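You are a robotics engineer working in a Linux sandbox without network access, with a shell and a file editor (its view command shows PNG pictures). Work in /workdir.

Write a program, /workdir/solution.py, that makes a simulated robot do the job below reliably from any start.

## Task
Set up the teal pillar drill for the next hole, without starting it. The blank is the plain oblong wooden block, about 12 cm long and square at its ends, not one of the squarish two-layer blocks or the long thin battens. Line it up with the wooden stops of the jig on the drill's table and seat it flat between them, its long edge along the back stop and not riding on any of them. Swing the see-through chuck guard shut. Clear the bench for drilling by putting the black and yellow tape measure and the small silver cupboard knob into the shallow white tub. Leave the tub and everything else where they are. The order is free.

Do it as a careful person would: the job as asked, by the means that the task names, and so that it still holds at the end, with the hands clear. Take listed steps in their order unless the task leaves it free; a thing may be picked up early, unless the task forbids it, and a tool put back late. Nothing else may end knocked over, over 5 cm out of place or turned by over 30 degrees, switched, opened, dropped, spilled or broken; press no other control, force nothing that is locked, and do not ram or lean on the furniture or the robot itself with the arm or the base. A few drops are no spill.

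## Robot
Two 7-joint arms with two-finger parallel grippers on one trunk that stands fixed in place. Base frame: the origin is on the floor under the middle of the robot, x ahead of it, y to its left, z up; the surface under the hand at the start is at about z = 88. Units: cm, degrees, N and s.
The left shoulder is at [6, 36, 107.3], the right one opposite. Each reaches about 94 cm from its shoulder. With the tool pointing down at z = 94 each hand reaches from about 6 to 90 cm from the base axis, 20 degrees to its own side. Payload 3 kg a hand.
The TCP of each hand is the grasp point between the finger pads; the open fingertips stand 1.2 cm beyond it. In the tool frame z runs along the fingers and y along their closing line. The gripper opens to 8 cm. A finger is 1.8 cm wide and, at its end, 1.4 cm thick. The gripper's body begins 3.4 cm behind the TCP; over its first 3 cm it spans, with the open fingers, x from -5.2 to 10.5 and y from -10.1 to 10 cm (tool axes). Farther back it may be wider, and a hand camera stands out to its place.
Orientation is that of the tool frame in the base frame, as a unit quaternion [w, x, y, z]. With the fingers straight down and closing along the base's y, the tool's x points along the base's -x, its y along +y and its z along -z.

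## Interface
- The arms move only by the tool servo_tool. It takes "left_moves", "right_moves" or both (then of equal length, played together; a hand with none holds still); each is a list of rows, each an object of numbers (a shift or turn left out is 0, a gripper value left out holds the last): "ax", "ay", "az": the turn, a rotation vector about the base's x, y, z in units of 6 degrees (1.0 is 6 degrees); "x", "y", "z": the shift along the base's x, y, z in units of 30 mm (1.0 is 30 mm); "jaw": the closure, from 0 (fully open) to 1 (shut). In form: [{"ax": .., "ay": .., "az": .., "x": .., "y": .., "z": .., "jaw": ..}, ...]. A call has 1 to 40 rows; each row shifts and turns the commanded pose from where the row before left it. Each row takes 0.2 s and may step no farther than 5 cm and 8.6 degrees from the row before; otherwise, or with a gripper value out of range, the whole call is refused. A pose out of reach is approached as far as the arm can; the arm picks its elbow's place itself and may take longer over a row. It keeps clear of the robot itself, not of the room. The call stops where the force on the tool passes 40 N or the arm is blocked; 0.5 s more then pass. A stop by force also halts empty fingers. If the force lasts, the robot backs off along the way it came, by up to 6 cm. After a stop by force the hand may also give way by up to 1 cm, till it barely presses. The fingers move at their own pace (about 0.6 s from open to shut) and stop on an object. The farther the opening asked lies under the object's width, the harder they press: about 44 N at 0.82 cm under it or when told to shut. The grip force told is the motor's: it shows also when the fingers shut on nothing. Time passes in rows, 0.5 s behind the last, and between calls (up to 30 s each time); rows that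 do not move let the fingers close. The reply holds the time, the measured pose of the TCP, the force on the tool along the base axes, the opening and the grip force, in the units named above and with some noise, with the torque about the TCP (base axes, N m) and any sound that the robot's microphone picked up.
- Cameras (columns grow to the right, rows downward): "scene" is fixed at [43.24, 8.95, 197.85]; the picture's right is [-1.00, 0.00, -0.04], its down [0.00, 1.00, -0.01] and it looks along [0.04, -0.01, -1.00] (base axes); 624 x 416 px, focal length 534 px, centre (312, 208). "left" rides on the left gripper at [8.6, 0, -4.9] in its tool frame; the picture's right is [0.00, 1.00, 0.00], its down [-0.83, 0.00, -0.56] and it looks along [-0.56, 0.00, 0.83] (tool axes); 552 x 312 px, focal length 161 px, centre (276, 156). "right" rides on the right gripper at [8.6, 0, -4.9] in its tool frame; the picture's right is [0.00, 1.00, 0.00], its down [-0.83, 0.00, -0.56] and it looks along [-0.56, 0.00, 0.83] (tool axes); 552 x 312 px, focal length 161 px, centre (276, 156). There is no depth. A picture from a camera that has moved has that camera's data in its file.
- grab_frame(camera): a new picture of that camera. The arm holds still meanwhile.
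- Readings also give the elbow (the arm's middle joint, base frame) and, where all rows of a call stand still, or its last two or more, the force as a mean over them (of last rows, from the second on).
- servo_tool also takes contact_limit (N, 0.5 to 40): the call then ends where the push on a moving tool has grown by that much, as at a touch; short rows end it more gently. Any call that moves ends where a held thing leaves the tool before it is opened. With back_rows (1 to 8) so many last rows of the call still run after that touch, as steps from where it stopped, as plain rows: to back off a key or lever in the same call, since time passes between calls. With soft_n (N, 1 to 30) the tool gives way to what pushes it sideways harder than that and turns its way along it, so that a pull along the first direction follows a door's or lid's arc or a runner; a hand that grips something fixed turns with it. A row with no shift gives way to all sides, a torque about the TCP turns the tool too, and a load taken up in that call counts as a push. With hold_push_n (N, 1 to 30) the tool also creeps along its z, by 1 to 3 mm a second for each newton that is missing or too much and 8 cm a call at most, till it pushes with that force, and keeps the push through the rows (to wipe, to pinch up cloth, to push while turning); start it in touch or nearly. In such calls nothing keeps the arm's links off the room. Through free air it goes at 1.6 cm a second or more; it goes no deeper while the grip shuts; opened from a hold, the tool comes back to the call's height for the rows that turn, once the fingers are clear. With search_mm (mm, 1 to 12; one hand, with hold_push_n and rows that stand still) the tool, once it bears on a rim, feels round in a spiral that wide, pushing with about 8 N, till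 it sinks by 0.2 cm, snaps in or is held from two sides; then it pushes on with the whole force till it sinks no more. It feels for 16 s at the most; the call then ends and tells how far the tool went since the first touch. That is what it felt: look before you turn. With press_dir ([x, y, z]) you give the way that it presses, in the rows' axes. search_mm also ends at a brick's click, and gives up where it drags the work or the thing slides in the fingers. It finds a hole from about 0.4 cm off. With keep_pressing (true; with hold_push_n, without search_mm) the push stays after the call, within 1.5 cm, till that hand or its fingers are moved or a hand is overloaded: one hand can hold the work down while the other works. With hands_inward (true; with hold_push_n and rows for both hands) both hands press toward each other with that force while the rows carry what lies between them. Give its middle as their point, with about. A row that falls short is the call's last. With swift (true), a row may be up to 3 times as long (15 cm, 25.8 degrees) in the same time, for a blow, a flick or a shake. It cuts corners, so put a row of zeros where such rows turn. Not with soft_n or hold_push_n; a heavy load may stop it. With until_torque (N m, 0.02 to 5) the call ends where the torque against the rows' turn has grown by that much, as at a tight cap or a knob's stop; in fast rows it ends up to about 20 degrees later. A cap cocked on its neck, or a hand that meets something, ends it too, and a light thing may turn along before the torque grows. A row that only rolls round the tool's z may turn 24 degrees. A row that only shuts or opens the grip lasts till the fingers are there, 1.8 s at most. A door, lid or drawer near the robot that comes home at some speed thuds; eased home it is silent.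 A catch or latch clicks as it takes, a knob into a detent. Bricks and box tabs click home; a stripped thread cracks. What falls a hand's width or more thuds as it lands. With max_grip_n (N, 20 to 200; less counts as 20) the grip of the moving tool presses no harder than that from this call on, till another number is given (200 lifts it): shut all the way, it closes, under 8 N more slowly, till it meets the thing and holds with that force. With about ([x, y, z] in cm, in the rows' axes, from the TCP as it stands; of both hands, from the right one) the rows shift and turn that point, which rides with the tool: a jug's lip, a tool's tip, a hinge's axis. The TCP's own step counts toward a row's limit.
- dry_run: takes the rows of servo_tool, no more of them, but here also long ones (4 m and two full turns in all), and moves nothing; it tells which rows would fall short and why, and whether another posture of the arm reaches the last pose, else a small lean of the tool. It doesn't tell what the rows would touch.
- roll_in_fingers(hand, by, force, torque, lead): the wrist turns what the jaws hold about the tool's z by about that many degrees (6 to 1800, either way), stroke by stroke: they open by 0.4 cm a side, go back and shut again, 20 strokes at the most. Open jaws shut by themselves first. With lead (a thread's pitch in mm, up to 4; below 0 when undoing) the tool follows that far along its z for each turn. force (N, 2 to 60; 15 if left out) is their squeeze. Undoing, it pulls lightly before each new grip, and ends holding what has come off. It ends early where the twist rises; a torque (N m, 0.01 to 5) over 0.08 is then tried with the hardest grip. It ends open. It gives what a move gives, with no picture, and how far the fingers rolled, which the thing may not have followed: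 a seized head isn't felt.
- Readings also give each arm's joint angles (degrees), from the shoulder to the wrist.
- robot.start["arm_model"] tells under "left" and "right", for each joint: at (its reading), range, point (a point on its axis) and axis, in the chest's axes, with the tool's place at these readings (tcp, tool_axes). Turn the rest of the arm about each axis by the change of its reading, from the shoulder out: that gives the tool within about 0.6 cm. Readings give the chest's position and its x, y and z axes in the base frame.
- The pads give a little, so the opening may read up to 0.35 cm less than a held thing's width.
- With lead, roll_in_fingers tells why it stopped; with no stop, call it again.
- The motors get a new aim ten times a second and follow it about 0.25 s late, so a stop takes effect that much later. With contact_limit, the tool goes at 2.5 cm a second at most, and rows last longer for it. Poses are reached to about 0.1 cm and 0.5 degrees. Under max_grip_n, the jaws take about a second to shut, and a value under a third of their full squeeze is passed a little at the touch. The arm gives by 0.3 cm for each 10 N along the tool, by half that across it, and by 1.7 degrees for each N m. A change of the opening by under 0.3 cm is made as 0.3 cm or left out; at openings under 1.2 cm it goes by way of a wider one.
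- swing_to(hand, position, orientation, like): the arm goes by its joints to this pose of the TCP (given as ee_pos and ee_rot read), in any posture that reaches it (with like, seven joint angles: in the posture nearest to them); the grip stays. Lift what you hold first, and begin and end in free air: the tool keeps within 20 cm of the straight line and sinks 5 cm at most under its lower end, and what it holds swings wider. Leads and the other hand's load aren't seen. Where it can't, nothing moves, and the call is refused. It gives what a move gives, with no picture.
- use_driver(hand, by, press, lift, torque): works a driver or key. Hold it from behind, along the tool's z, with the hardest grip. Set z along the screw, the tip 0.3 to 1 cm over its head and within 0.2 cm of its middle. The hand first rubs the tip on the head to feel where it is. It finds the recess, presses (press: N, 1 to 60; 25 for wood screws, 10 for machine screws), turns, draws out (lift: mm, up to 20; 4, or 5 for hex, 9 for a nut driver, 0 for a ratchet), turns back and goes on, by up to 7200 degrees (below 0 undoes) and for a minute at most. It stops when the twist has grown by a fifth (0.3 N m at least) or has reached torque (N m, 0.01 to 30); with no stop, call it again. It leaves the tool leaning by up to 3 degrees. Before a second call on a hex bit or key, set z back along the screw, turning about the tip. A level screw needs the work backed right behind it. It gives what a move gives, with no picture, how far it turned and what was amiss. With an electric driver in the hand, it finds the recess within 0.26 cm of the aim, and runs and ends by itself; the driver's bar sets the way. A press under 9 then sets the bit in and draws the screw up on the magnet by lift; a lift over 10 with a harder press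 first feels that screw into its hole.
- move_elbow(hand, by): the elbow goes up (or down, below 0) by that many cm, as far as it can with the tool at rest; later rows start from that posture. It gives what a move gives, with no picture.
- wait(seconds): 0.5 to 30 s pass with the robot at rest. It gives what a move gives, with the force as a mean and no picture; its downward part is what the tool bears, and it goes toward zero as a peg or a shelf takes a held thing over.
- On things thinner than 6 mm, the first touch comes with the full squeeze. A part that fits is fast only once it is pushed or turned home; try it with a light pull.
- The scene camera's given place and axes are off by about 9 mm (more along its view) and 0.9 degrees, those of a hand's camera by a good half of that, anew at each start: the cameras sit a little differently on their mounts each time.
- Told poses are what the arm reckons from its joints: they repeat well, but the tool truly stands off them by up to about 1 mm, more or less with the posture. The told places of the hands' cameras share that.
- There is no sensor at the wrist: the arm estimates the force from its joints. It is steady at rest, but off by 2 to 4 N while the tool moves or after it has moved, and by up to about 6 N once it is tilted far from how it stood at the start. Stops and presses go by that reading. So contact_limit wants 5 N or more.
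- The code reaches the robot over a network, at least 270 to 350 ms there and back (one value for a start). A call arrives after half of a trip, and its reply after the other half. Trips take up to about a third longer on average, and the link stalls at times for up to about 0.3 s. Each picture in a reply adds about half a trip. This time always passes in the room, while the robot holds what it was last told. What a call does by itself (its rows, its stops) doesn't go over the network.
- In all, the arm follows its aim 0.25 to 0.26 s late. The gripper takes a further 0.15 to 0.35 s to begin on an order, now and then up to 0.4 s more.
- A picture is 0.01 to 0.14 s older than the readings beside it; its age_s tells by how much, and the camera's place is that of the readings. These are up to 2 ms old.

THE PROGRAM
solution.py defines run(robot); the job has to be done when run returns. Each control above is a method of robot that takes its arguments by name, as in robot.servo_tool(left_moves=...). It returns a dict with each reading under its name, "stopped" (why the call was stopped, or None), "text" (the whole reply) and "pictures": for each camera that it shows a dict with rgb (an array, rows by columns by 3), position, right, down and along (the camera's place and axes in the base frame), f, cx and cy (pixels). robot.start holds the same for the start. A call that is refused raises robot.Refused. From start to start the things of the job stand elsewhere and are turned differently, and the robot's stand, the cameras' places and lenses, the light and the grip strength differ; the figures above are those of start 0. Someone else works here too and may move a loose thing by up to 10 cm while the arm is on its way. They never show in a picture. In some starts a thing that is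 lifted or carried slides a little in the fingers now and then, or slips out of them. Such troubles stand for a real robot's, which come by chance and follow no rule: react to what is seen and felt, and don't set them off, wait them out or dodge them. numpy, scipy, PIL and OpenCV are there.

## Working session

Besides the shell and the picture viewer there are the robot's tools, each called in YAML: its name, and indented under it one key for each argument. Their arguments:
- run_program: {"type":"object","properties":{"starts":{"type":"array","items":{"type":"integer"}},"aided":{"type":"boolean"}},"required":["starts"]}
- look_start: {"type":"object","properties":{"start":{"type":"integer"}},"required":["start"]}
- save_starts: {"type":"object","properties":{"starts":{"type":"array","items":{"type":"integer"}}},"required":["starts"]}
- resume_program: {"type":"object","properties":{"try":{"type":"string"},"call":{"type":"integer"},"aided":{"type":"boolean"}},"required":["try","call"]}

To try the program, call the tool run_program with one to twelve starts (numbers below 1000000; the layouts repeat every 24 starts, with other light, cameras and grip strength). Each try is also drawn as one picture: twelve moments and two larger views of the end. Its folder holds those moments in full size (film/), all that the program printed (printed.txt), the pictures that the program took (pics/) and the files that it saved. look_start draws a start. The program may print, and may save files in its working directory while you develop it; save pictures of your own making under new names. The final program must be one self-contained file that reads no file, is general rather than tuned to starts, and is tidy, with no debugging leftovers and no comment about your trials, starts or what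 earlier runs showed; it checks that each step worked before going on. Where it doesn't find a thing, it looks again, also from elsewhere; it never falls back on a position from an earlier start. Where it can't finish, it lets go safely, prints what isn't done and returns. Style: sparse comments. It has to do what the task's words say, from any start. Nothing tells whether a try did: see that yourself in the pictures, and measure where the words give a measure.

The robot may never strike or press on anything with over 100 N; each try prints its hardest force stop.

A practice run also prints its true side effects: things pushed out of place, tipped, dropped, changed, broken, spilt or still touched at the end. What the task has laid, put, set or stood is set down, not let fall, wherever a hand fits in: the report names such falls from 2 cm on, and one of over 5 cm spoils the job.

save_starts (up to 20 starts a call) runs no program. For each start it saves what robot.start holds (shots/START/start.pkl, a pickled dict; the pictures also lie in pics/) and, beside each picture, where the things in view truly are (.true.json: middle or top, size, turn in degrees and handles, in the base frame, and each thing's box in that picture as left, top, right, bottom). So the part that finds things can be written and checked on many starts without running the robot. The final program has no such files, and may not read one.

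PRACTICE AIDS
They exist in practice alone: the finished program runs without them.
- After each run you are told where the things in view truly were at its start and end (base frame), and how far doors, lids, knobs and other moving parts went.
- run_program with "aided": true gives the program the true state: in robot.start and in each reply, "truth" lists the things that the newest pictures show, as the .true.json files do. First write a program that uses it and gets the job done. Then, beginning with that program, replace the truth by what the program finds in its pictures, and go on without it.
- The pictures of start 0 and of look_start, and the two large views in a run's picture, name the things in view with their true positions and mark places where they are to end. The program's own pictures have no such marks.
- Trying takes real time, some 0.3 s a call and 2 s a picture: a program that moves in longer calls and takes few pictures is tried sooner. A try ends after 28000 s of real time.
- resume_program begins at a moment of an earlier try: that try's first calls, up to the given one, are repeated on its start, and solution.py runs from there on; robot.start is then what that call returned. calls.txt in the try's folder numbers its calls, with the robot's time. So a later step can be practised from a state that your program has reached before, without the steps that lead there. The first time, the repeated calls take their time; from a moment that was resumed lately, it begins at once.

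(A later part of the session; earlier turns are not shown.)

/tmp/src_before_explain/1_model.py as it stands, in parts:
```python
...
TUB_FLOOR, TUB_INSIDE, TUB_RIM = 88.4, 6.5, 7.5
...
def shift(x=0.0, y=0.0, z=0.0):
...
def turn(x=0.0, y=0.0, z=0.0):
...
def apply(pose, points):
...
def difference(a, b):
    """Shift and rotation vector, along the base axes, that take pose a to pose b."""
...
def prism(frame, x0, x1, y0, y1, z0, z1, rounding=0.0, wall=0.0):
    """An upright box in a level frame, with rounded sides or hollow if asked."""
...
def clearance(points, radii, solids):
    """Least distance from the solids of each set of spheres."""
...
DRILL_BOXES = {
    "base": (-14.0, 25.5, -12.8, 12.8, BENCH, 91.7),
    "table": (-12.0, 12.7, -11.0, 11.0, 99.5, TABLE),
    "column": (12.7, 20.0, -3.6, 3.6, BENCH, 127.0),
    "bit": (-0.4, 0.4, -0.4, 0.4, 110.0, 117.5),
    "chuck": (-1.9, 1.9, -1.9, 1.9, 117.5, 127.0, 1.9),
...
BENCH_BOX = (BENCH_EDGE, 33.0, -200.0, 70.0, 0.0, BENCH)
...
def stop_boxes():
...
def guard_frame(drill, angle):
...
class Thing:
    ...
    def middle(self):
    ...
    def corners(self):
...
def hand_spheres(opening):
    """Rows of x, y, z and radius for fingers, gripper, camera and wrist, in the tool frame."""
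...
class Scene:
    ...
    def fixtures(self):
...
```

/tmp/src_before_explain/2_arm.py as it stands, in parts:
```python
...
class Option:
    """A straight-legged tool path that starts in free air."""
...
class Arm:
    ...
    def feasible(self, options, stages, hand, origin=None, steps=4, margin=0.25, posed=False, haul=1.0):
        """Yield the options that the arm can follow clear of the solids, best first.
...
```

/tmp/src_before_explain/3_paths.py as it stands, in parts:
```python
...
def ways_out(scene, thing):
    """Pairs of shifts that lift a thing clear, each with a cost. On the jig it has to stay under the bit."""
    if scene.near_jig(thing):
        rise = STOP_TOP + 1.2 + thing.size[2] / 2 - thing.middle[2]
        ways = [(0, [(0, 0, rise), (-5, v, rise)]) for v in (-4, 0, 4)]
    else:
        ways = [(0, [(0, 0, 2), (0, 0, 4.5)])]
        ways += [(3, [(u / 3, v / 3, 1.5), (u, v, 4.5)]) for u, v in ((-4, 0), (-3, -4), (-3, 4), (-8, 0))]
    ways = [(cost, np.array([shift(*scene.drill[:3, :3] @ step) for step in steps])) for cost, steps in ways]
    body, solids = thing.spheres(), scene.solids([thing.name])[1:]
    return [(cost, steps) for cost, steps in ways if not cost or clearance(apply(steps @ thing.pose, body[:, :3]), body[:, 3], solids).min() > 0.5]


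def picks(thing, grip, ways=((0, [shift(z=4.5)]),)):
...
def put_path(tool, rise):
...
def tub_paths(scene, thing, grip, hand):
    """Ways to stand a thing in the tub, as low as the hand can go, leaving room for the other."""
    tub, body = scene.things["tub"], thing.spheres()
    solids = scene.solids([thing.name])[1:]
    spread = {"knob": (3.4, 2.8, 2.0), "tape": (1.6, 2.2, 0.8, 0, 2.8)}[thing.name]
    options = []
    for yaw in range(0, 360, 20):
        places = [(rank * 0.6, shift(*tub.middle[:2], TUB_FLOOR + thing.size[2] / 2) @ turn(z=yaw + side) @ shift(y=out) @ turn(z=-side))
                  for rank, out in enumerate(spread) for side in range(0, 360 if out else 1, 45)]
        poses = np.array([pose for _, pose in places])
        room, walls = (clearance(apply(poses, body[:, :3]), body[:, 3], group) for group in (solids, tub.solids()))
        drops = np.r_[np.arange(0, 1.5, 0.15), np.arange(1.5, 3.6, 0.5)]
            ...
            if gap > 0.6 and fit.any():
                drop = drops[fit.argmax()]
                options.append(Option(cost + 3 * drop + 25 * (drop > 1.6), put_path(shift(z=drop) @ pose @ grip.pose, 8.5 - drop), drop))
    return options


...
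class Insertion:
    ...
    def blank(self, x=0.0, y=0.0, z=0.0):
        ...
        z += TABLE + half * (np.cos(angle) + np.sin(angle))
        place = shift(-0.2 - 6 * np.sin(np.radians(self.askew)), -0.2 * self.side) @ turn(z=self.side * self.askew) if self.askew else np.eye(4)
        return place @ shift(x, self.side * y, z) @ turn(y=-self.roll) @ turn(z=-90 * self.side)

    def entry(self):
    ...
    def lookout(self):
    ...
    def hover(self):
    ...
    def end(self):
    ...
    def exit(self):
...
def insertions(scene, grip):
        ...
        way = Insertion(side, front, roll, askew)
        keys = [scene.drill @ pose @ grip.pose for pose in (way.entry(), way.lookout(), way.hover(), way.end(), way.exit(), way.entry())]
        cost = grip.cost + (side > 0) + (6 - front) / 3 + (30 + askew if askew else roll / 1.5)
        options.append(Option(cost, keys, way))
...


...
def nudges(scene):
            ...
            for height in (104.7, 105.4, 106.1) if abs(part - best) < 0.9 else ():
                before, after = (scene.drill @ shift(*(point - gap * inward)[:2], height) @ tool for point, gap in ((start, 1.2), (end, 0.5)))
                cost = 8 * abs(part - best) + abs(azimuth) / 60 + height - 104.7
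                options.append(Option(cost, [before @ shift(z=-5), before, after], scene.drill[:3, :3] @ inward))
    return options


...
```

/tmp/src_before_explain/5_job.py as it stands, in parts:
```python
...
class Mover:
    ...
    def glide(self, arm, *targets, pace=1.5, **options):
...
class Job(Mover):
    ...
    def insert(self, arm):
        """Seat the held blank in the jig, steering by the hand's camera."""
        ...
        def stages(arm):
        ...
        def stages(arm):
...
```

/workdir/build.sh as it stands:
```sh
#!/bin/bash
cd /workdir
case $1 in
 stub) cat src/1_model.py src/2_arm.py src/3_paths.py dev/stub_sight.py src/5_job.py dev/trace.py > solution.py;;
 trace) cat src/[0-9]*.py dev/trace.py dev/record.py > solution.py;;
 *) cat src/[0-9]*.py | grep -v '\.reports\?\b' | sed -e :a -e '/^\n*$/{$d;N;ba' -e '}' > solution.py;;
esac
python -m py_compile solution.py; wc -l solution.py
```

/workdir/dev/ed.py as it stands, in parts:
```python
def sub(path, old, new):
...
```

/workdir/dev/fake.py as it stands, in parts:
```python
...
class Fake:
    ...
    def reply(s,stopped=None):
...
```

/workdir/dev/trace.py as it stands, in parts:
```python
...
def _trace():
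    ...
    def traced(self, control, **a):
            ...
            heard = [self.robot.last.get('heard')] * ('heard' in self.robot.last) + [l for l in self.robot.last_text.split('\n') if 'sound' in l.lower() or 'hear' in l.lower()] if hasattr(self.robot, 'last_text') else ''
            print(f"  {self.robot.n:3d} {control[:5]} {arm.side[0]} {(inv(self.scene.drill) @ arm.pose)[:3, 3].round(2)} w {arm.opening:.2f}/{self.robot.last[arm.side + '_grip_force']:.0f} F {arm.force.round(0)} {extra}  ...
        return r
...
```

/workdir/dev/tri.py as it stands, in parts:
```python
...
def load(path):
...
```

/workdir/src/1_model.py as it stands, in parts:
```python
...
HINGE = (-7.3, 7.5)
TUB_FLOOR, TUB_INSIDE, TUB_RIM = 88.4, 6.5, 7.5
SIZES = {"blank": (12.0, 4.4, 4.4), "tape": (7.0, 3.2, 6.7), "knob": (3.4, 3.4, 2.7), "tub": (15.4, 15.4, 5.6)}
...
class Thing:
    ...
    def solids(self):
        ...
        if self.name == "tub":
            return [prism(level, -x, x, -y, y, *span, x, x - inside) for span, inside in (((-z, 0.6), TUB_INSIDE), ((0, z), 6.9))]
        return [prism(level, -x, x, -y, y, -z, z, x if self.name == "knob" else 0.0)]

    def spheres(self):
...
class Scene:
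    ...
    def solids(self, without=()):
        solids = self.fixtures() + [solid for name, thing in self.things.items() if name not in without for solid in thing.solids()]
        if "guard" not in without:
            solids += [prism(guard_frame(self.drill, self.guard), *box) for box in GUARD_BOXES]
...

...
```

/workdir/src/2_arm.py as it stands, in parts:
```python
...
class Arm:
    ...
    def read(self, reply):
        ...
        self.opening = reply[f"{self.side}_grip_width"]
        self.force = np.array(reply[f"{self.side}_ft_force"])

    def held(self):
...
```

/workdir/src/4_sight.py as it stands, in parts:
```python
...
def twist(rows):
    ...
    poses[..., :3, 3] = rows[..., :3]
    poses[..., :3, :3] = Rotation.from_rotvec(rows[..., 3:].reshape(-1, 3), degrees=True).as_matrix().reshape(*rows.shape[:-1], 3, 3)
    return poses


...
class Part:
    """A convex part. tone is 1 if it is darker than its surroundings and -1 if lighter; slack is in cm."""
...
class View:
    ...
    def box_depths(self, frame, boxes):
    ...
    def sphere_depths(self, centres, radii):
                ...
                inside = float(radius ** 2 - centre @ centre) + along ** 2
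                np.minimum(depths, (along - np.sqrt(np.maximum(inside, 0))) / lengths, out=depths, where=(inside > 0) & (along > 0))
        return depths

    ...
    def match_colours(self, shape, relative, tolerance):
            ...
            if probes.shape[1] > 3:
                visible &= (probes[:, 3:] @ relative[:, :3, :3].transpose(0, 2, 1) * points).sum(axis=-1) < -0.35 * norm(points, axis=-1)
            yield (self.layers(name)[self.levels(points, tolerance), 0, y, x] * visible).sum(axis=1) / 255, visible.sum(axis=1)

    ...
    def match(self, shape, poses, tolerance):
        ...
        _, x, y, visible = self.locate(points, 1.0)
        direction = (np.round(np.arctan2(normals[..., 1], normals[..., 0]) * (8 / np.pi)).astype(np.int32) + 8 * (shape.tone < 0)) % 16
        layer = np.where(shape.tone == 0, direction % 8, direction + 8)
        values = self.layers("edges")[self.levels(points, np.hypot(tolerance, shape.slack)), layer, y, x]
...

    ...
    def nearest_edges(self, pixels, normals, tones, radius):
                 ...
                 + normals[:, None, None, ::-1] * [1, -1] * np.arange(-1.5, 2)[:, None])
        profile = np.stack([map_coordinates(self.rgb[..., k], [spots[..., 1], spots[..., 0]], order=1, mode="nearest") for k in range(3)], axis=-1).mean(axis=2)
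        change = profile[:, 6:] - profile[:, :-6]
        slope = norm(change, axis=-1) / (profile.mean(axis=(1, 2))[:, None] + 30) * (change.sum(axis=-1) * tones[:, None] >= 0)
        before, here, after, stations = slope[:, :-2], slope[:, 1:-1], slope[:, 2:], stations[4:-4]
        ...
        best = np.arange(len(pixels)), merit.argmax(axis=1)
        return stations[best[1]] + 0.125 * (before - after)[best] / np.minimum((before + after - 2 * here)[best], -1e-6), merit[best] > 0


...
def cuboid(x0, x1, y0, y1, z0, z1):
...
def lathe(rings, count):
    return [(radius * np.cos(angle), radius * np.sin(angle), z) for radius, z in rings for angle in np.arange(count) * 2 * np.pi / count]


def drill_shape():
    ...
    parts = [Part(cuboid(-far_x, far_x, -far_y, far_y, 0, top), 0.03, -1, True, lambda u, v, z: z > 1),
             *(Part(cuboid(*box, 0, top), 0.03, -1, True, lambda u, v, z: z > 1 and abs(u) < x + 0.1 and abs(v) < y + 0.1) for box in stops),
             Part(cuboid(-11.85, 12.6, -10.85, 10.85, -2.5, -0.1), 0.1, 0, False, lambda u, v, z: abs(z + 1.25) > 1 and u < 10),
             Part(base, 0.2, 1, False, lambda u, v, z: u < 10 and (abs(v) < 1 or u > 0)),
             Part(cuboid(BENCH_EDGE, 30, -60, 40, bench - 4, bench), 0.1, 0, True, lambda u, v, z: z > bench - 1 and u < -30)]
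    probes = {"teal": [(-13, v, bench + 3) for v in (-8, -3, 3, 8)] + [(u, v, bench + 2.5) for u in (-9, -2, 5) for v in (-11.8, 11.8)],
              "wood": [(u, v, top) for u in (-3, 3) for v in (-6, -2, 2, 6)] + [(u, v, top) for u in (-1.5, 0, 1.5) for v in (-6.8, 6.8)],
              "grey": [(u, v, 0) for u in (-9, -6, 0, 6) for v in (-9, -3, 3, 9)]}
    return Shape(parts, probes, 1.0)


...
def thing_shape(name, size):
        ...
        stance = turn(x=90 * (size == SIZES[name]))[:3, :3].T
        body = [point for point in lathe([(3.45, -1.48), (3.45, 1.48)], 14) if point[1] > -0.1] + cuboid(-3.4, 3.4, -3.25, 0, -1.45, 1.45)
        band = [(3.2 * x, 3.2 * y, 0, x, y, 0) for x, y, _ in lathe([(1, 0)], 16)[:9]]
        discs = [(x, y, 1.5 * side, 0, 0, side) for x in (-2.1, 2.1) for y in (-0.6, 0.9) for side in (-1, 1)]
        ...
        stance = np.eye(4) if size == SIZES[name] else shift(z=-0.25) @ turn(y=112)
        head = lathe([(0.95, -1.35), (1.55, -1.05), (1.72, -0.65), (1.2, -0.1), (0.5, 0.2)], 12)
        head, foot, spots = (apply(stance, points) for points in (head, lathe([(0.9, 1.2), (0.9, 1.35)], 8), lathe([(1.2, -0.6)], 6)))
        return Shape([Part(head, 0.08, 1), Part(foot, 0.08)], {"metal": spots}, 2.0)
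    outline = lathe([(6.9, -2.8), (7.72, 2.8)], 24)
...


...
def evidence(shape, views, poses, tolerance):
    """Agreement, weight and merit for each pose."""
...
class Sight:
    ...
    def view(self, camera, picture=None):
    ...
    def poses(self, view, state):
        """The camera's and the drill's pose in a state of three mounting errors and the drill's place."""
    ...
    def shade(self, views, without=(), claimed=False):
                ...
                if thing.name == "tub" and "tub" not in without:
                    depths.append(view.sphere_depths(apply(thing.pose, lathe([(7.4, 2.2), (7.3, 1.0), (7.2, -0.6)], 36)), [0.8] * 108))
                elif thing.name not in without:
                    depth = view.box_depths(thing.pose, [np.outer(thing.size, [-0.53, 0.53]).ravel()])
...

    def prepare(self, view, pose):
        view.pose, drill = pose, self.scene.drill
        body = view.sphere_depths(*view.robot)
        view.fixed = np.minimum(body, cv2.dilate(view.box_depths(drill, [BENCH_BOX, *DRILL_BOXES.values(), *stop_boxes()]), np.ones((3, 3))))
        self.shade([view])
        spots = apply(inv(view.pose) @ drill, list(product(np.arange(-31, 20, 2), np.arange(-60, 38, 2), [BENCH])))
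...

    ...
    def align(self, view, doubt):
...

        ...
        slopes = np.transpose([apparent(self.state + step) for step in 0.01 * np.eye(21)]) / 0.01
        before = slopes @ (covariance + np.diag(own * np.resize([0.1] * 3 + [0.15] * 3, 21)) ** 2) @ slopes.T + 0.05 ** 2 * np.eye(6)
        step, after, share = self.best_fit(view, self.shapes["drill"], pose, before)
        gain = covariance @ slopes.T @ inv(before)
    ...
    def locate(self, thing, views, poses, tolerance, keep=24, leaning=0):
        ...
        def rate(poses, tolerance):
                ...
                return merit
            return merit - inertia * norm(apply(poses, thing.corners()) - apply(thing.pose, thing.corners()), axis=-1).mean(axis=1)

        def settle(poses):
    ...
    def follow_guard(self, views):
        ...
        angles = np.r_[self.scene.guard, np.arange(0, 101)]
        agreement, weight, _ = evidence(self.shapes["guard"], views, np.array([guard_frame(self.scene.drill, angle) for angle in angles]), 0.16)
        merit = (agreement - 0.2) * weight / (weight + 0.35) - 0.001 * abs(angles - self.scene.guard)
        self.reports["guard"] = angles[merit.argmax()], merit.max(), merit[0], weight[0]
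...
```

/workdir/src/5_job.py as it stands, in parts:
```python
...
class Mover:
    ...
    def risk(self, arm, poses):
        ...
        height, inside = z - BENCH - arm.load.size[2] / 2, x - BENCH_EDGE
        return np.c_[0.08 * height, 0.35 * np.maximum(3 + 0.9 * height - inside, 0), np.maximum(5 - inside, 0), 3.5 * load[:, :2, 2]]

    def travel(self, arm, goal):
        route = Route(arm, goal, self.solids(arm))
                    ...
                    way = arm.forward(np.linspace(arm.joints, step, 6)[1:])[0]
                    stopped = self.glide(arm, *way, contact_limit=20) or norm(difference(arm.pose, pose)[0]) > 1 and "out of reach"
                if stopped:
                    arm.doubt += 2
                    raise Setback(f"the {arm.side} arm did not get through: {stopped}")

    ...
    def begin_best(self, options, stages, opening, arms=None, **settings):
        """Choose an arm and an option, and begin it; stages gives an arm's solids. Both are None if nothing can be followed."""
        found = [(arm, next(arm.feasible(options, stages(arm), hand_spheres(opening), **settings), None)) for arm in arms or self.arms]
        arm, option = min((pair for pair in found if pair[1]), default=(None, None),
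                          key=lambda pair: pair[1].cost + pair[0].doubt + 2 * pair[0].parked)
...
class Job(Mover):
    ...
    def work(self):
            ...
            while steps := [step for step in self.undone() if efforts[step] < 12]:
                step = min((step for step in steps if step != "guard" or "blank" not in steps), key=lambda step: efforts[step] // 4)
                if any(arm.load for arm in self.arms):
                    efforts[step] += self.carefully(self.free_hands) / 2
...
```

```bash
cd /workdir && cp -r src /tmp/src_before_tidy && cat dev/ed.py && python - <<'E'
import sys
sys.path.insert(0,'dev')
from ed import sub
sub('M',"TUB_FLOOR, TUB_INSIDE, TUB_RIM = 88.4, 6.5, 7.5","TUB_FLOOR, TUB_INSIDE = 88.4, 6.5")
sub('M',"""        solids = self.fixtures() + [solid for name, thing in self.things.items() if name not in without for solid in thing.solids()]
""","""        things = [thing for name, thing in self.things.items() if name not in without]
        solids = self.fixtures() + [solid for thing in things for solid in thing.solids()]
""")
sub('M',"""            return [prism(level, -x, x, -y, y, *span, x, x - inside) for span, inside in (((-z, 0.6), TUB_INSIDE), ((0, z), 6.9))]
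""","""            return [prism(level, -x, x, -y, y, *span, x, x - inside)
                    for span, inside in (((-z, 0.6), TUB_INSIDE), ((0, z), 6.9))]
""")
sub('A',"""        self.force = np.array(reply[f"{self.side}_ft_force"])
""","")
sub('P',"""    return [(cost, steps) for cost, steps in ways if not cost or clearance(apply(steps @ thing.pose, body[:, :3]), body[:, 3], solids).min() > 0.5]
""","""    return [(cost, steps) for cost, steps in ways
            if not cost or clearance(apply(steps @ thing.pose, body[:, :3]), body[:, 3], solids).min() > 0.5]
""")
sub('P',"""    options = []
    for yaw in range(0, 360, 20):
        places = [(rank * 0.6, shift(*tub.middle[:2], TUB_FLOOR + thing.size[2] / 2) @ turn(z=yaw + side) @ shift(y=out) @ turn(z=-side))
""","""    options, middle = [], shift(*tub.middle[:2], TUB_FLOOR + thing.size[2] / 2)
    for yaw in range(0, 360, 20):
        places = [(rank * 0.6, middle @ turn(z=yaw + side) @ shift(y=out) @ turn(z=-side))
""")
sub('P',"""                options.append(Option(cost + 3 * drop + 25 * (drop > 1.6), put_path(shift(z=drop) @ pose @ grip.pose, 8.5 - drop), drop))
""","""                path = put_path(shift(z=drop) @ pose @ grip.pose, 8.5 - drop)
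                options.append(Option(cost + 3 * drop + 25 * (drop > 1.6), path, drop))
""")
sub('P',"""        place = shift(-0.2 - 6 * np.sin(np.radians(self.askew)), -0.2 * self.side) @ turn(z=self.side * self.askew) if self.askew else np.eye(4)
        return place @ shift(x, self.side * y, z) @ turn(y=-self.roll) @ turn(z=-90 * self.side)
""","""        pose = shift(x, self.side * y, z) @ turn(y=-self.roll) @ turn(z=-90 * self.side)
        if not self.askew:
            return pose
        return shift(-0.2 - 6 * np.sin(np.radians(self.askew)), -0.2 * self.side) @ turn(z=self.side * self.askew) @ pose
""")
sub('P',"""        keys = [scene.drill @ pose @ grip.pose for pose in (way.entry(), way.lookout(), way.hover(), way.end(), way.exit(), way.entry())]
""","""        stations = way.entry(), way.lookout(), way.hover(), way.end(), way.exit(), way.entry()
        keys = [scene.drill @ pose @ grip.pose for pose in stations]
""")
sub('P',"""                before, after = (scene.drill @ shift(*(point - gap * inward)[:2], height) @ tool for point, gap in ((start, 1.2), (end, 0.5)))
""","""                before, after = (scene.drill @ shift(*(point - gap * inward)[:2], height) @ tool
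                                 for point, gap in ((start, 1.2), (end, 0.5)))
""")
sub('S',"""    poses[..., :3, :3] = Rotation.from_rotvec(rows[..., 3:].reshape(-1, 3), degrees=True).as_matrix().reshape(*rows.shape[:-1], 3, 3)
""","""    rotations = Rotation.from_rotvec(rows[..., 3:].reshape(-1, 3), degrees=True).as_matrix()
    poses[..., :3, :3] = rotations.reshape(*rows.shape[:-1], 3, 3)
""")
sub('S',"""                np.minimum(depths, (along - np.sqrt(np.maximum(inside, 0))) / lengths, out=depths, where=(inside > 0) & (along > 0))
""","""                entry = (along - np.sqrt(np.maximum(inside, 0))) / lengths
                np.minimum(depths, entry, out=depths, where=(inside > 0) & (along > 0))
""")
sub('S',"""                visible &= (probes[:, 3:] @ relative[:, :3, :3].transpose(0, 2, 1) * points).sum(axis=-1) < -0.35 * norm(points, axis=-1)
""","""                facing = (probes[:, 3:] @ relative[:, :3, :3].transpose(0, 2, 1) * points).sum(axis=-1)
                visible &= facing < -0.35 * norm(points, axis=-1)
""")
sub('S',"""        direction = (np.round(np.arctan2(normals[..., 1], normals[..., 0]) * (8 / np.pi)).astype(np.int32) + 8 * (shape.tone < 0)) % 16
""","""        sector = np.round(np.arctan2(normals[..., 1], normals[..., 0]) * (8 / np.pi)).astype(np.int32)
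        direction = (sector + 8 * (shape.tone < 0)) % 16
""")
sub('S',"""        profile = np.stack([map_coordinates(self.rgb[..., k], [spots[..., 1], spots[..., 0]], order=1, mode="nearest") for k in range(3)], axis=-1).mean(axis=2)
""","""        profile = np.stack([map_coordinates(self.rgb[..., k], [spots[..., 1], spots[..., 0]], order=1, mode="nearest")
                            for k in range(3)], axis=-1).mean(axis=2)
""")
sub('S',"""        return stations[best[1]] + 0.125 * (before - after)[best] / np.minimum((before + after - 2 * here)[best], -1e-6), merit[best] > 0
""","""        refinement = 0.125 * (before - after)[best] / np.minimum((before + after - 2 * here)[best], -1e-6)
        return stations[best[1]] + refinement, merit[best] > 0
""")
sub('S',"""    return [(radius * np.cos(angle), radius * np.sin(angle), z) for radius, z in rings for angle in np.arange(count) * 2 * np.pi / count]
""","""    angles = np.arange(count) * 2 * np.pi / count
    return [(radius * np.cos(angle), radius * np.sin(angle), z) for radius, z in rings for angle in angles]
""")
sub('S',"""             *(Part(cuboid(*box, 0, top), 0.03, -1, True, lambda u, v, z: z > 1 and abs(u) < x + 0.1 and abs(v) < y + 0.1) for box in stops),
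""","""             *(Part(cuboid(*box, 0, top), 0.03, -1, True, lambda u, v, z: z > 1 and abs(u) < x + 0.1 and abs(v) < y + 0.1)
               for box in stops),
""")
sub('S',"""    probes = {"teal": [(-13, v, bench + 3) for v in (-8, -3, 3, 8)] + [(u, v, bench + 2.5) for u in (-9, -2, 5) for v in (-11.8, 11.8)],
              "wood": [(u, v, top) for u in (-3, 3) for v in (-6, -2, 2, 6)] + [(u, v, top) for u in (-1.5, 0, 1.5) for v in (-6.8, 6.8)],
              "grey": [(u, v, 0) for u in (-9, -6, 0, 6) for v in (-9, -3, 3, 9)]}
""","""    probes = {"teal": [*product([-13], (-8, -3, 3, 8), [bench + 3]), *product((-9, -2, 5), (-11.8, 11.8), [bench + 2.5])],
              "wood": [*product((-3, 3), (-6, -2, 2, 6), [top]), *product((-1.5, 0, 1.5), (-6.8, 6.8), [top])],
              "grey": [*product((-9, -6, 0, 6), (-9, -3, 3, 9), [0])]}
""")
sub('S',"""        body = [point for point in lathe([(3.45, -1.48), (3.45, 1.48)], 14) if point[1] > -0.1] + cuboid(-3.4, 3.4, -3.25, 0, -1.45, 1.45)
""","""        arch = [point for point in lathe([(3.45, -1.48), (3.45, 1.48)], 14) if point[1] > -0.1]
        body = arch + cuboid(-3.4, 3.4, -3.25, 0, -1.45, 1.45)
""")
sub('S',"""        head = lathe([(0.95, -1.35), (1.55, -1.05), (1.72, -0.65), (1.2, -0.1), (0.5, 0.2)], 12)
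        head, foot, spots = (apply(stance, points) for points in (head, lathe([(0.9, 1.2), (0.9, 1.35)], 8), lathe([(1.2, -0.6)], 6)))
""","""        head = apply(stance, lathe([(0.95, -1.35), (1.55, -1.05), (1.72, -0.65), (1.2, -0.1), (0.5, 0.2)], 12))
        foot, spots = apply(stance, lathe([(0.9, 1.2), (0.9, 1.35)], 8)), apply(stance, lathe([(1.2, -0.6)], 6))
""")
sub('S',"""                    depths.append(view.sphere_depths(apply(thing.pose, lathe([(7.4, 2.2), (7.3, 1.0), (7.2, -0.6)], 36)), [0.8] * 108))
""","""                    wall = apply(thing.pose, lathe([(7.4, 2.2), (7.3, 1.0), (7.2, -0.6)], 36))
                    depths.append(view.sphere_depths(wall, [0.8] * len(wall)))
""")
sub('S',"""        body = view.sphere_depths(*view.robot)
        view.fixed = np.minimum(body, cv2.dilate(view.box_depths(drill, [BENCH_BOX, *DRILL_BOXES.values(), *stop_boxes()]), np.ones((3, 3))))
""","""        fixtures = view.box_depths(drill, [BENCH_BOX, *DRILL_BOXES.values(), *stop_boxes()])
        view.fixed = np.minimum(view.sphere_depths(*view.robot), cv2.dilate(fixtures, np.ones((3, 3))))
""")
sub('S',"""        before = slopes @ (covariance + np.diag(own * np.resize([0.1] * 3 + [0.15] * 3, 21)) ** 2) @ slopes.T + 0.05 ** 2 * np.eye(6)
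""","""        wobble = np.diag(own * np.resize([0.1] * 3 + [0.15] * 3, 21)) ** 2
        before = slopes @ (covariance + wobble) @ slopes.T + 0.05 ** 2 * np.eye(6)
""")
sub('S',"""            return merit - inertia * norm(apply(poses, thing.corners()) - apply(thing.pose, thing.corners()), axis=-1).mean(axis=1)
""","""            moved = norm(apply(poses, thing.corners()) - apply(thing.pose, thing.corners()), axis=-1).mean(axis=1)
            return merit - inertia * moved
""")
sub('S',"""        agreement, weight, _ = evidence(self.shapes["guard"], views, np.array([guard_frame(self.scene.drill, angle) for angle in angles]), 0.16)
""","""        frames = np.array([guard_frame(self.scene.drill, angle) for angle in angles])
        agreement, weight, _ = evidence(self.shapes["guard"], views, frames, 0.16)
""")
sub('J',"""        return np.c_[0.08 * height, 0.35 * np.maximum(3 + 0.9 * height - inside, 0), np.maximum(5 - inside, 0), 3.5 * load[:, :2, 2]]
""","""        return np.c_[0.08 * height, 0.35 * np.maximum(3 + 0.9 * height - inside, 0), np.maximum(5 - inside, 0),
                     3.5 * load[:, :2, 2]]
""")
sub('J',"""                    stopped = self.glide(arm, *way, contact_limit=20) or norm(difference(arm.pose, pose)[0]) > 1 and "out of reach"
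""","""                    stopped = self.glide(arm, *way, contact_limit=20)
                    if not stopped and norm(difference(arm.pose, pose)[0]) > 1:
                        stopped = "out of reach"
""")
sub('J',"""        found = [(arm, next(arm.feasible(options, stages(arm), hand_spheres(opening), **settings), None)) for arm in arms or self.arms]
""","""        hand = hand_spheres(opening)
        found = [(arm, next(arm.feasible(options, stages(arm), hand, **settings), None)) for arm in arms or self.arms]
""")
sub('J',"""                step = min((step for step in steps if step != "guard" or "blank" not in steps), key=lambda step: efforts[step] // 4)
""","""                ready = [step for step in steps if step != "guard" or "blank" not in steps]
                step = min(ready, key=lambda step: efforts[step] // 4)
""")
E
sed -i "s/F {arm.force.round(0)}/F {np.round(self.robot.last[arm.side + '_ft_force'])}/" dev/trace.py; grep -n "\.force" dev/*.py | head -5; ./build.sh; awk 'length>120 {print FILENAME":"FNR": "length": "$0}' src/*.py
```

```text
def sub(path, old, new):
    path={'M':'src/1_model.py','A':'src/2_arm.py','P':'src/3_paths.py','S':'src/4_sight.py','J':'src/5_job.py'}.get(path,path)
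    s=open('/workdir/'+path).read(); assert s.count(old)==1,(path,old,s.count(old)); open('/workdir/'+path,'w').write(s.replace(old,new))
1830 solution.py
src/2_arm.py:75: 123:             step = (jacobian @ np.linalg.solve(jacobian.transpose(0, 2, 1) @ jacobian + damping, error[..., None]))[..., 0]
src/2_arm.py:159: 121:     """Finds a way through free air from the arm's joints to the goal's, with room for a load to slide in the fingers."""
src/2_arm.py:228: 122:         """Bend a clear way to be short, roomy and low in risk (rows of penalties for tool poses); also gives its cost."""
src/2_arm.py:233: 125:             return np.c_[4 * np.maximum(self.margins(joints) + 0.9 - self.gaps(joints), 0), 15 * np.maximum(0.12 - slack, 0),
src/2_arm.py:244: 122:                 matrix = stiffness + block_diag(*(slopes @ slopes.transpose(0, 2, 1) + 0.01 * np.diag(arm.LEVERS ** 2.0)))
src/3_paths.py:29: 121:         return across + [Grip(12, shift(z=0.7) @ aim(90, tilt), length, 6.0) for tilt in (20, -20, 40, 55) if height > 4]
src/3_paths.py:31: 121:                   for cost, back, tilt in ((0, 4.3, 59), (0.3, 4.6, 56), (0.5, 4.0, 62), (1.0, 4.8, 62), (1.5, 4.9, 52))]
src/3_paths.py:33: 127:     return by_the_end + [Grip(abs(tilt) / 30 + abs(back) / 4, shift(-back, 0, 0.6 + abs(tilt) / 90) @ aim(0, tilt), width, 3.9)
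src/3_paths.py:69: 121:         options += [Option(grip.cost + extra + cost, [*approach, *(steps @ level @ hold)], grip) for cost, steps in ways]
src/3_paths.py:86: 128:     return [Option(cost, put_path(place @ alike @ grip.pose, 4), 0.0) for cost, place in places for alike in alike_turns(thing)]
src/3_paths.py:143: 121:         return shift(-0.2 - 6 * np.sin(np.radians(self.askew)), -0.2 * self.side) @ turn(z=self.side * self.askew) @ pose
src/3_paths.py:190: 128:         faces.append(((beyond.mean() if way % 180 else beyond.max()) + 0.25 * corners[:, 2].mean(), way, inward, along, beyond))
src/3_paths.py:214: 130:     for first, last, tilt, spin in product((-30, 0, 25, 50, 75, 100), (-60, -30, 0, 30, 60, 80), (50, 65, 80), (0, 90, 180, 270)):
src/3_paths.py:228: 123:         tool = shift(*point) @ turn(z=heading(scene.drill)) @ aim(azimuth, tilt, spin) @ shift(z=-26 - extra) @ inv(CAMERA)
src/4_sight.py:33: 122:     return {"teal": ramp(image[..., 1] - image[..., 0], 0.03, 0.15) * ramp(abs(image[..., 1] - image[..., 2]), 0.35, 0.2),
src/4_sight.py:70: 126:         self.lengths, self.slack, self.tone, self.creased = rows[:, 12], rows[:, 13], rows[:, 14].astype(int), rows[:, 15] > 0
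src/4_sight.py:86: 130:         self.told[:3, :3] = Rotation.from_matrix(np.transpose([picture[axis] for axis in ("right", "down", "along")])).as_matrix()
src/4_sight.py:93: 123:         grid = np.stack(np.meshgrid(*(np.arange(1, size + 1, self.COARSE) for size in (self.width, self.height))), axis=-1)
src/4_sight.py:137: 124:             maps = self.edge_maps() if name == "edges" else np.uint8(255 * colour_class(name, self.image, self.bench))[None]
src/4_sight.py:140: 123:                 self.maps[name][level, k] = cv2.dilate(maps[k], cv2.getStructuringElement(cv2.MORPH_ELLIPSE, (size, size)))
src/4_sight.py:147: 128:         x, y = (np.clip(pixels[..., k] + 0.5, 0, size - 1).astype(np.int32) for k, size in enumerate((self.width, self.height)))
src/4_sight.py:162: 127:             yield (self.layers(name)[self.levels(points, tolerance), 0, y, x] * visible).sum(axis=1) / 255, visible.sum(axis=1)
src/4_sight.py:165: 123:         """A shape's edge points in the camera's frame, their outward directions in the picture, and which of them show."""
src/4_sight.py:172: 122:         return points, along[..., ::-1] * np.float32([1, -1]) * np.where(side, -1, 1).astype(np.float32)[..., None], shown
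src/4_sight.py:191: 125:         """Move a shape's edges onto those in the picture: the twist in its frame, its covariance and the share that fits."""
src/4_sight.py:222: 127:         slope = norm(change, axis=-1) / (profile.mean(axis=(1, 2))[:, None] + 30) * (change.sum(axis=-1) * tones[:, None] >= 0)
src/4_sight.py:248: 122:              *(Part(cuboid(*box, 0, top), 0.03, -1, True, lambda u, v, z: z > 1 and abs(u) < x + 0.1 and abs(v) < y + 0.1)
src/4_sight.py:250: 128:              Part(cuboid(-11.85, 12.6, -10.85, 10.85, -2.5, -0.1), 0.1, 0, False, lambda u, v, z: abs(z + 1.25) > 1 and u < 10),
src/4_sight.py:252: 126:              Part(cuboid(BENCH_EDGE, 30, -60, 40, bench - 4, bench), 0.1, 0, True, lambda u, v, z: z > bench - 1 and u < -30)]
src/4_sight.py:253: 122:     probes = {"teal": [*product([-13], (-8, -3, 3, 8), [bench + 3]), *product((-9, -2, 5), (-11.8, 11.8), [bench + 2.5])],
src/4_sight.py:271: 128:     return Shape([Part(cuboid(-6, 6, -2.2, 2.2, -2.2, 2.2), 0.02, 0, True)], {"wood": cuboid(-4.5, 4.5, -1, 1, -1, 1)}, spacing)
src/4_sight.py:286: 125:         return Shape([Part(body @ stance, 0.12, 1)], {"tape": (band + discs) @ both, "yellow": (button + discs) @ both}, 1.6)
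src/4_sight.py:293: 123:     return Shape([Part(outline, 0.1, 0, False, lambda x, y, z: z < 2), Part(outline, 0.1, 0, True, lambda x, y, z: z > 2)],
src/4_sight.py:383: 124:         """Mark what the robot, the fixtures and the other things hide; with claimed, also what lies before those things."""
src/4_sight.py:420: 126:         return max(fits, key=lambda fit: rate((pose @ twist(fit[0]))[None], 0)[0] - 0.002 * fit[0] @ inv(covariance) @ fit[0])
src/4_sight.py:442: 123:         """Learn from a picture, doubting its camera anew if it fits badly. The fixed camera has only one thing to tell."""
src/4_sight.py:445: 125:         if fit.share < 0.8 and evidence(self.shapes["drill"], [view], (self.scene.drill @ shift(z=TABLE))[None], 0)[1] > 0.3:
src/4_sight.py:512: 123:             propped = clearance(apply(leaning.thing.pose, body[:, :3]), body[:, 3], self.scene.solids(["blank"])[1:]) < 0.6
src/4_sight.py:528: 121:             slides = [shift(x) for x in ((0, -1.5, 1.5, -3, 3) if name == "blank" and not self.scene.seated() else (0,))]
src/4_sight.py:593: 124:         spread = np.block([[axes, np.radians(np.cross(pivot, axes.T).T)], [0 * axes, axes]]) * [0.7, 0.25, 0.7, 0.6, 5, 0.6]
src/5_job.py:51: 122:             if not stopped or norm(difference(arm.pose, target)[0]) < 0.6 or norm(difference(arm.pose, before)[0]) < 0.15:
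src/5_job.py:85: 126:                 ways.append(route.improve(way, lambda poses: self.risk(arm, poses)) if arm.load or len(way) > 2 else (way, 0))
src/5_job.py:130: 125:         return next(arm.feasible(options, self.solids(arm, without, planning=True), hand_spheres(opening), **settings), None)
src/5_job.py:133: 128:         """Choose an arm and an option, and begin it; stages gives an arm's solids. Both are None if nothing can be followed."""
src/5_job.py:164: 121:         arm, option = self.begin_best(options, lambda arm: self.solids(arm, planning=True), 8, arms, steps=1, margin=2.5)
src/5_job.py:222: 121:                 take = self.first(arm, nearest(options, give.keys[0]), grip.opening, [name], origin=give.first, haul=2.5)
src/5_job.py:228: 123:                 give = self.first(arm, nearest(deliveries, take.keys[-1]), grip.parted, [name], origin=take.last, haul=2.5)
src/5_job.py:238: 123:         options = [replace(option, cost=cost + option.cost, detail=place) for cost, place in free_places(self.scene, thing)
src/5_job.py:248: 126:                 plans += [(cost + put.cost + retake.cost + give.cost + second.doubt, arm, take, retake.detail)] if put else []
src/5_job.py:261: 123:                 options = [replace(option, keys=[option.keys[1] @ shift(z=-back), *option.keys[1:]]) for option in options]
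src/5_job.py:378: 124:             return [solids + [prism(guard_frame(self.scene.drill, angle), *box) for box in GUARD_BOXES] for angle in angles]
```

```bash
cd /workdir && export OMP_NUM_THREADS=1 && (timeout 550 python dev/replay.py runs/022_start48 runs/022_start66 runs/022_start90 > /tmp/r1.txt 2>&1 & timeout 550 python dev/replay.py runs/022_start57 runs/022_start74 runs/021_start53 > /tmp/r2.txt 2>&1; wait); cut -c1-220 /tmp/r1.txt /tmp/r2.txt
```

```text
===== runs/022_start48
drill True 49 [ 0.1   0.21 -0.29] [0.95, 1.0, 0.93]
1 s  | blank LOST | tape a0.85 w0.8 e0.1 y-1* | knob a0.87 w0.7 e0.1* | tub a0.92 w0.9 e0.5* 5.8s
recal [ 0.02 -0.19 -0.12] [(0.97, 1), (0.99, 2), (0.94, 1), (0.96, 0), (0.99, 6), (0.94, 1)]
11 hand share 1.00 step [ 0.07 -0.05 -0.02 -0.03  0.04  0.04] err [ 0.12  0.2  -0.2 ] yaw -0.1 tilt 0.2/0 drill [ 0.09 -0.1  -0.08] 0.7s
12 hand share 0.90 step [ 0.02  0.09  0.19 -0.05  1.75 -0.16] err [ 0.05  0.25 -0.  ] yaw -0.2 tilt 1.4/0 drill [ 0.09 -0.1  -0.09] 1.6s
17 r  | knob LOST 1.2s
18 rs  | tape a0.74 w1.0 e0.1 y2 | knob LOST | tub a0.92 w0.9 e0.3 4.3s
bad 3 hand max err [0.12 0.25 0.2  0.23 1.4  0.1 ] state change [-0.12 -0.16  0.04  0.01  0.28  0.13 -0.12 -0.13  0.   -0.07  0.12  0.1 ] drill [ 0.06 -0.01 -0.16] 69s
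===== runs/022_start66
drill True 43 [-0.05 -0.02 -0.01] [1.0, 0.91, 0.92]
recal [ 0.08 -0.01  0.08] [(0.98, 0), (0.91, 1), (1.0, 2), (1.0, 0), (0.91, 0), (0.93, 0)]
bad 0 hand max err [0.02 0.14 0.04 0.32 0.39 0.13] state change [-0.12 -0.02  0.16  0.1   0.08 -0.06  0.12  0.12  0.06  0.13 -0.11  0.09] drill [ 0.08 -0.06  0.03] 68s
===== runs/022_start90
drill True 48 [ 0.18 -0.47  0.07] [0.99, 0.95, 0.9]
recal [ 0.11 -0.09  0.18] [(0.97, 3), (0.97, 1), (0.99, 5), (1.0, 0), (0.96, 1), (0.93, 1)]
3 ls  | blank a0.61 w1.7 e0.4 y1 | tape a0.59 w0.8 e0.2 y-1 | tub a0.85 w1.0 e0.8 BAD (15.4, 15.4, 5.6) [-15.63 -46.32  90.8 ] 1.000 9.9s
17 l  | blank a0.68 w0.9 e0.4 y1* BAD (12.0, 4.4, 4.4) [ -0.42  -0.05 105.05] 0.991 | tape a0.63 w0.4 e0.1 y6 | knob a0.61 w0.8 e0.1 | tub a0.64 w0.9 e0.2 0.5s
bad 2 hand max err [0.08 0.09 0.05 0.5  0.59 0.07] state change [-0.19 -0.14  0.05  0.01  0.22  0.12 -0.11  0.03 -0.09  0.11  0.22  0.1 ] drill [0.11 0.01 0.03] 62s
===== runs/022_start57
drill True 43 [-0.13 -0.44 -0.31] [0.95, 0.97, 1.0]
recal [-0.05  0.02 -0.15] [(1.0, 4), (0.91, 2), (0.99, 1), (0.98, 0), (0.97, 0), (0.96, 2)]
8 rs  | blank a0.89 w0.9 e0.1 y-0 | tape a0.78 w0.6 e0.2 y-9 BAD (7.0, 3.2, 6.7) [-22.4  -12.55  91.35] 1.000 | knob a0.59 w0.8 e0.5 | tub a0.92 w1.1 e0.0 2.0s
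9 r  | blank a0.91 w0.9 e0.1 y-1 | tape a0.82 w0.5 e0.3 y-10 BAD (7.0, 3.2, 6.7) [-22.44 -12.65  91.35] 1.000 | knob a0.51 w0.6 e0.6 1.5s
17 r  | tape a0.55 w0.3 e0.3 y-3 | knob LOST 1.3s
18 rs  | tape a0.61 w0.8 e0.2 y-3 | knob LOST | tub a0.87 w0.9 e0.2 4.0s
bad 4 hand max err [0.09 0.06 0.11 0.33 0.1  0.06] state change [ 0.03  0.21  0.11  0.21 -0.04 -0.04  0.03 -0.07  0.03  0.   -0.05 -0.16] drill [ 0.01  0.08 -0.01] 71s
===== runs/022_start74
drill True 44 [-0.06 -0.18 -0.21] [0.86, 0.88, 0.83]
recal [ 0.18 -0.13 -0.14] [(0.99, 1), (0.54, 1), (0.87, 0), (0.85, 0), (0.93, 2), (0.83, 1)]
bad 0 hand max err [0.04 0.14 0.09 0.41 0.35 0.16] state change [ 0.01 -0.02 -0.01  0.02  0.03 -0.03 -0.2  -0.05 -0.02  0.07  0.17  0.01] drill [ 0.14 -0.02 -0.12] 58s
===== runs/021_start53
drill True 43 [ 0.3  -0.51 -0.12] [1.0, 0.99, 1.0]
recal [ 0.08 -0.02 -0.04] [(1.0, 1), (0.97, 10), (1.0, 2), (1.0, 0), (1.0, 1), (1.0, 0)]
15 r  | blank a0.87 w0.9 e0.1 y1 | tape a0.41 w0.8 e0.3 y8 BAD (7.0, 3.2, 6.7) [-23.06  -8.97  91.35] 1.000 | knob a0.49 w0.4 e0.5 2.1s
bad 1 hand max err [0.11 0.18 0.14 1.06 1.   0.14] state change [-0.02  0.06  0.07  0.11 -0.07  0.03 -0.09 -0.07 -0.12 -0.13  0.14  0.07] drill [ 0.09  0.05 -0.  ] 67s
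```

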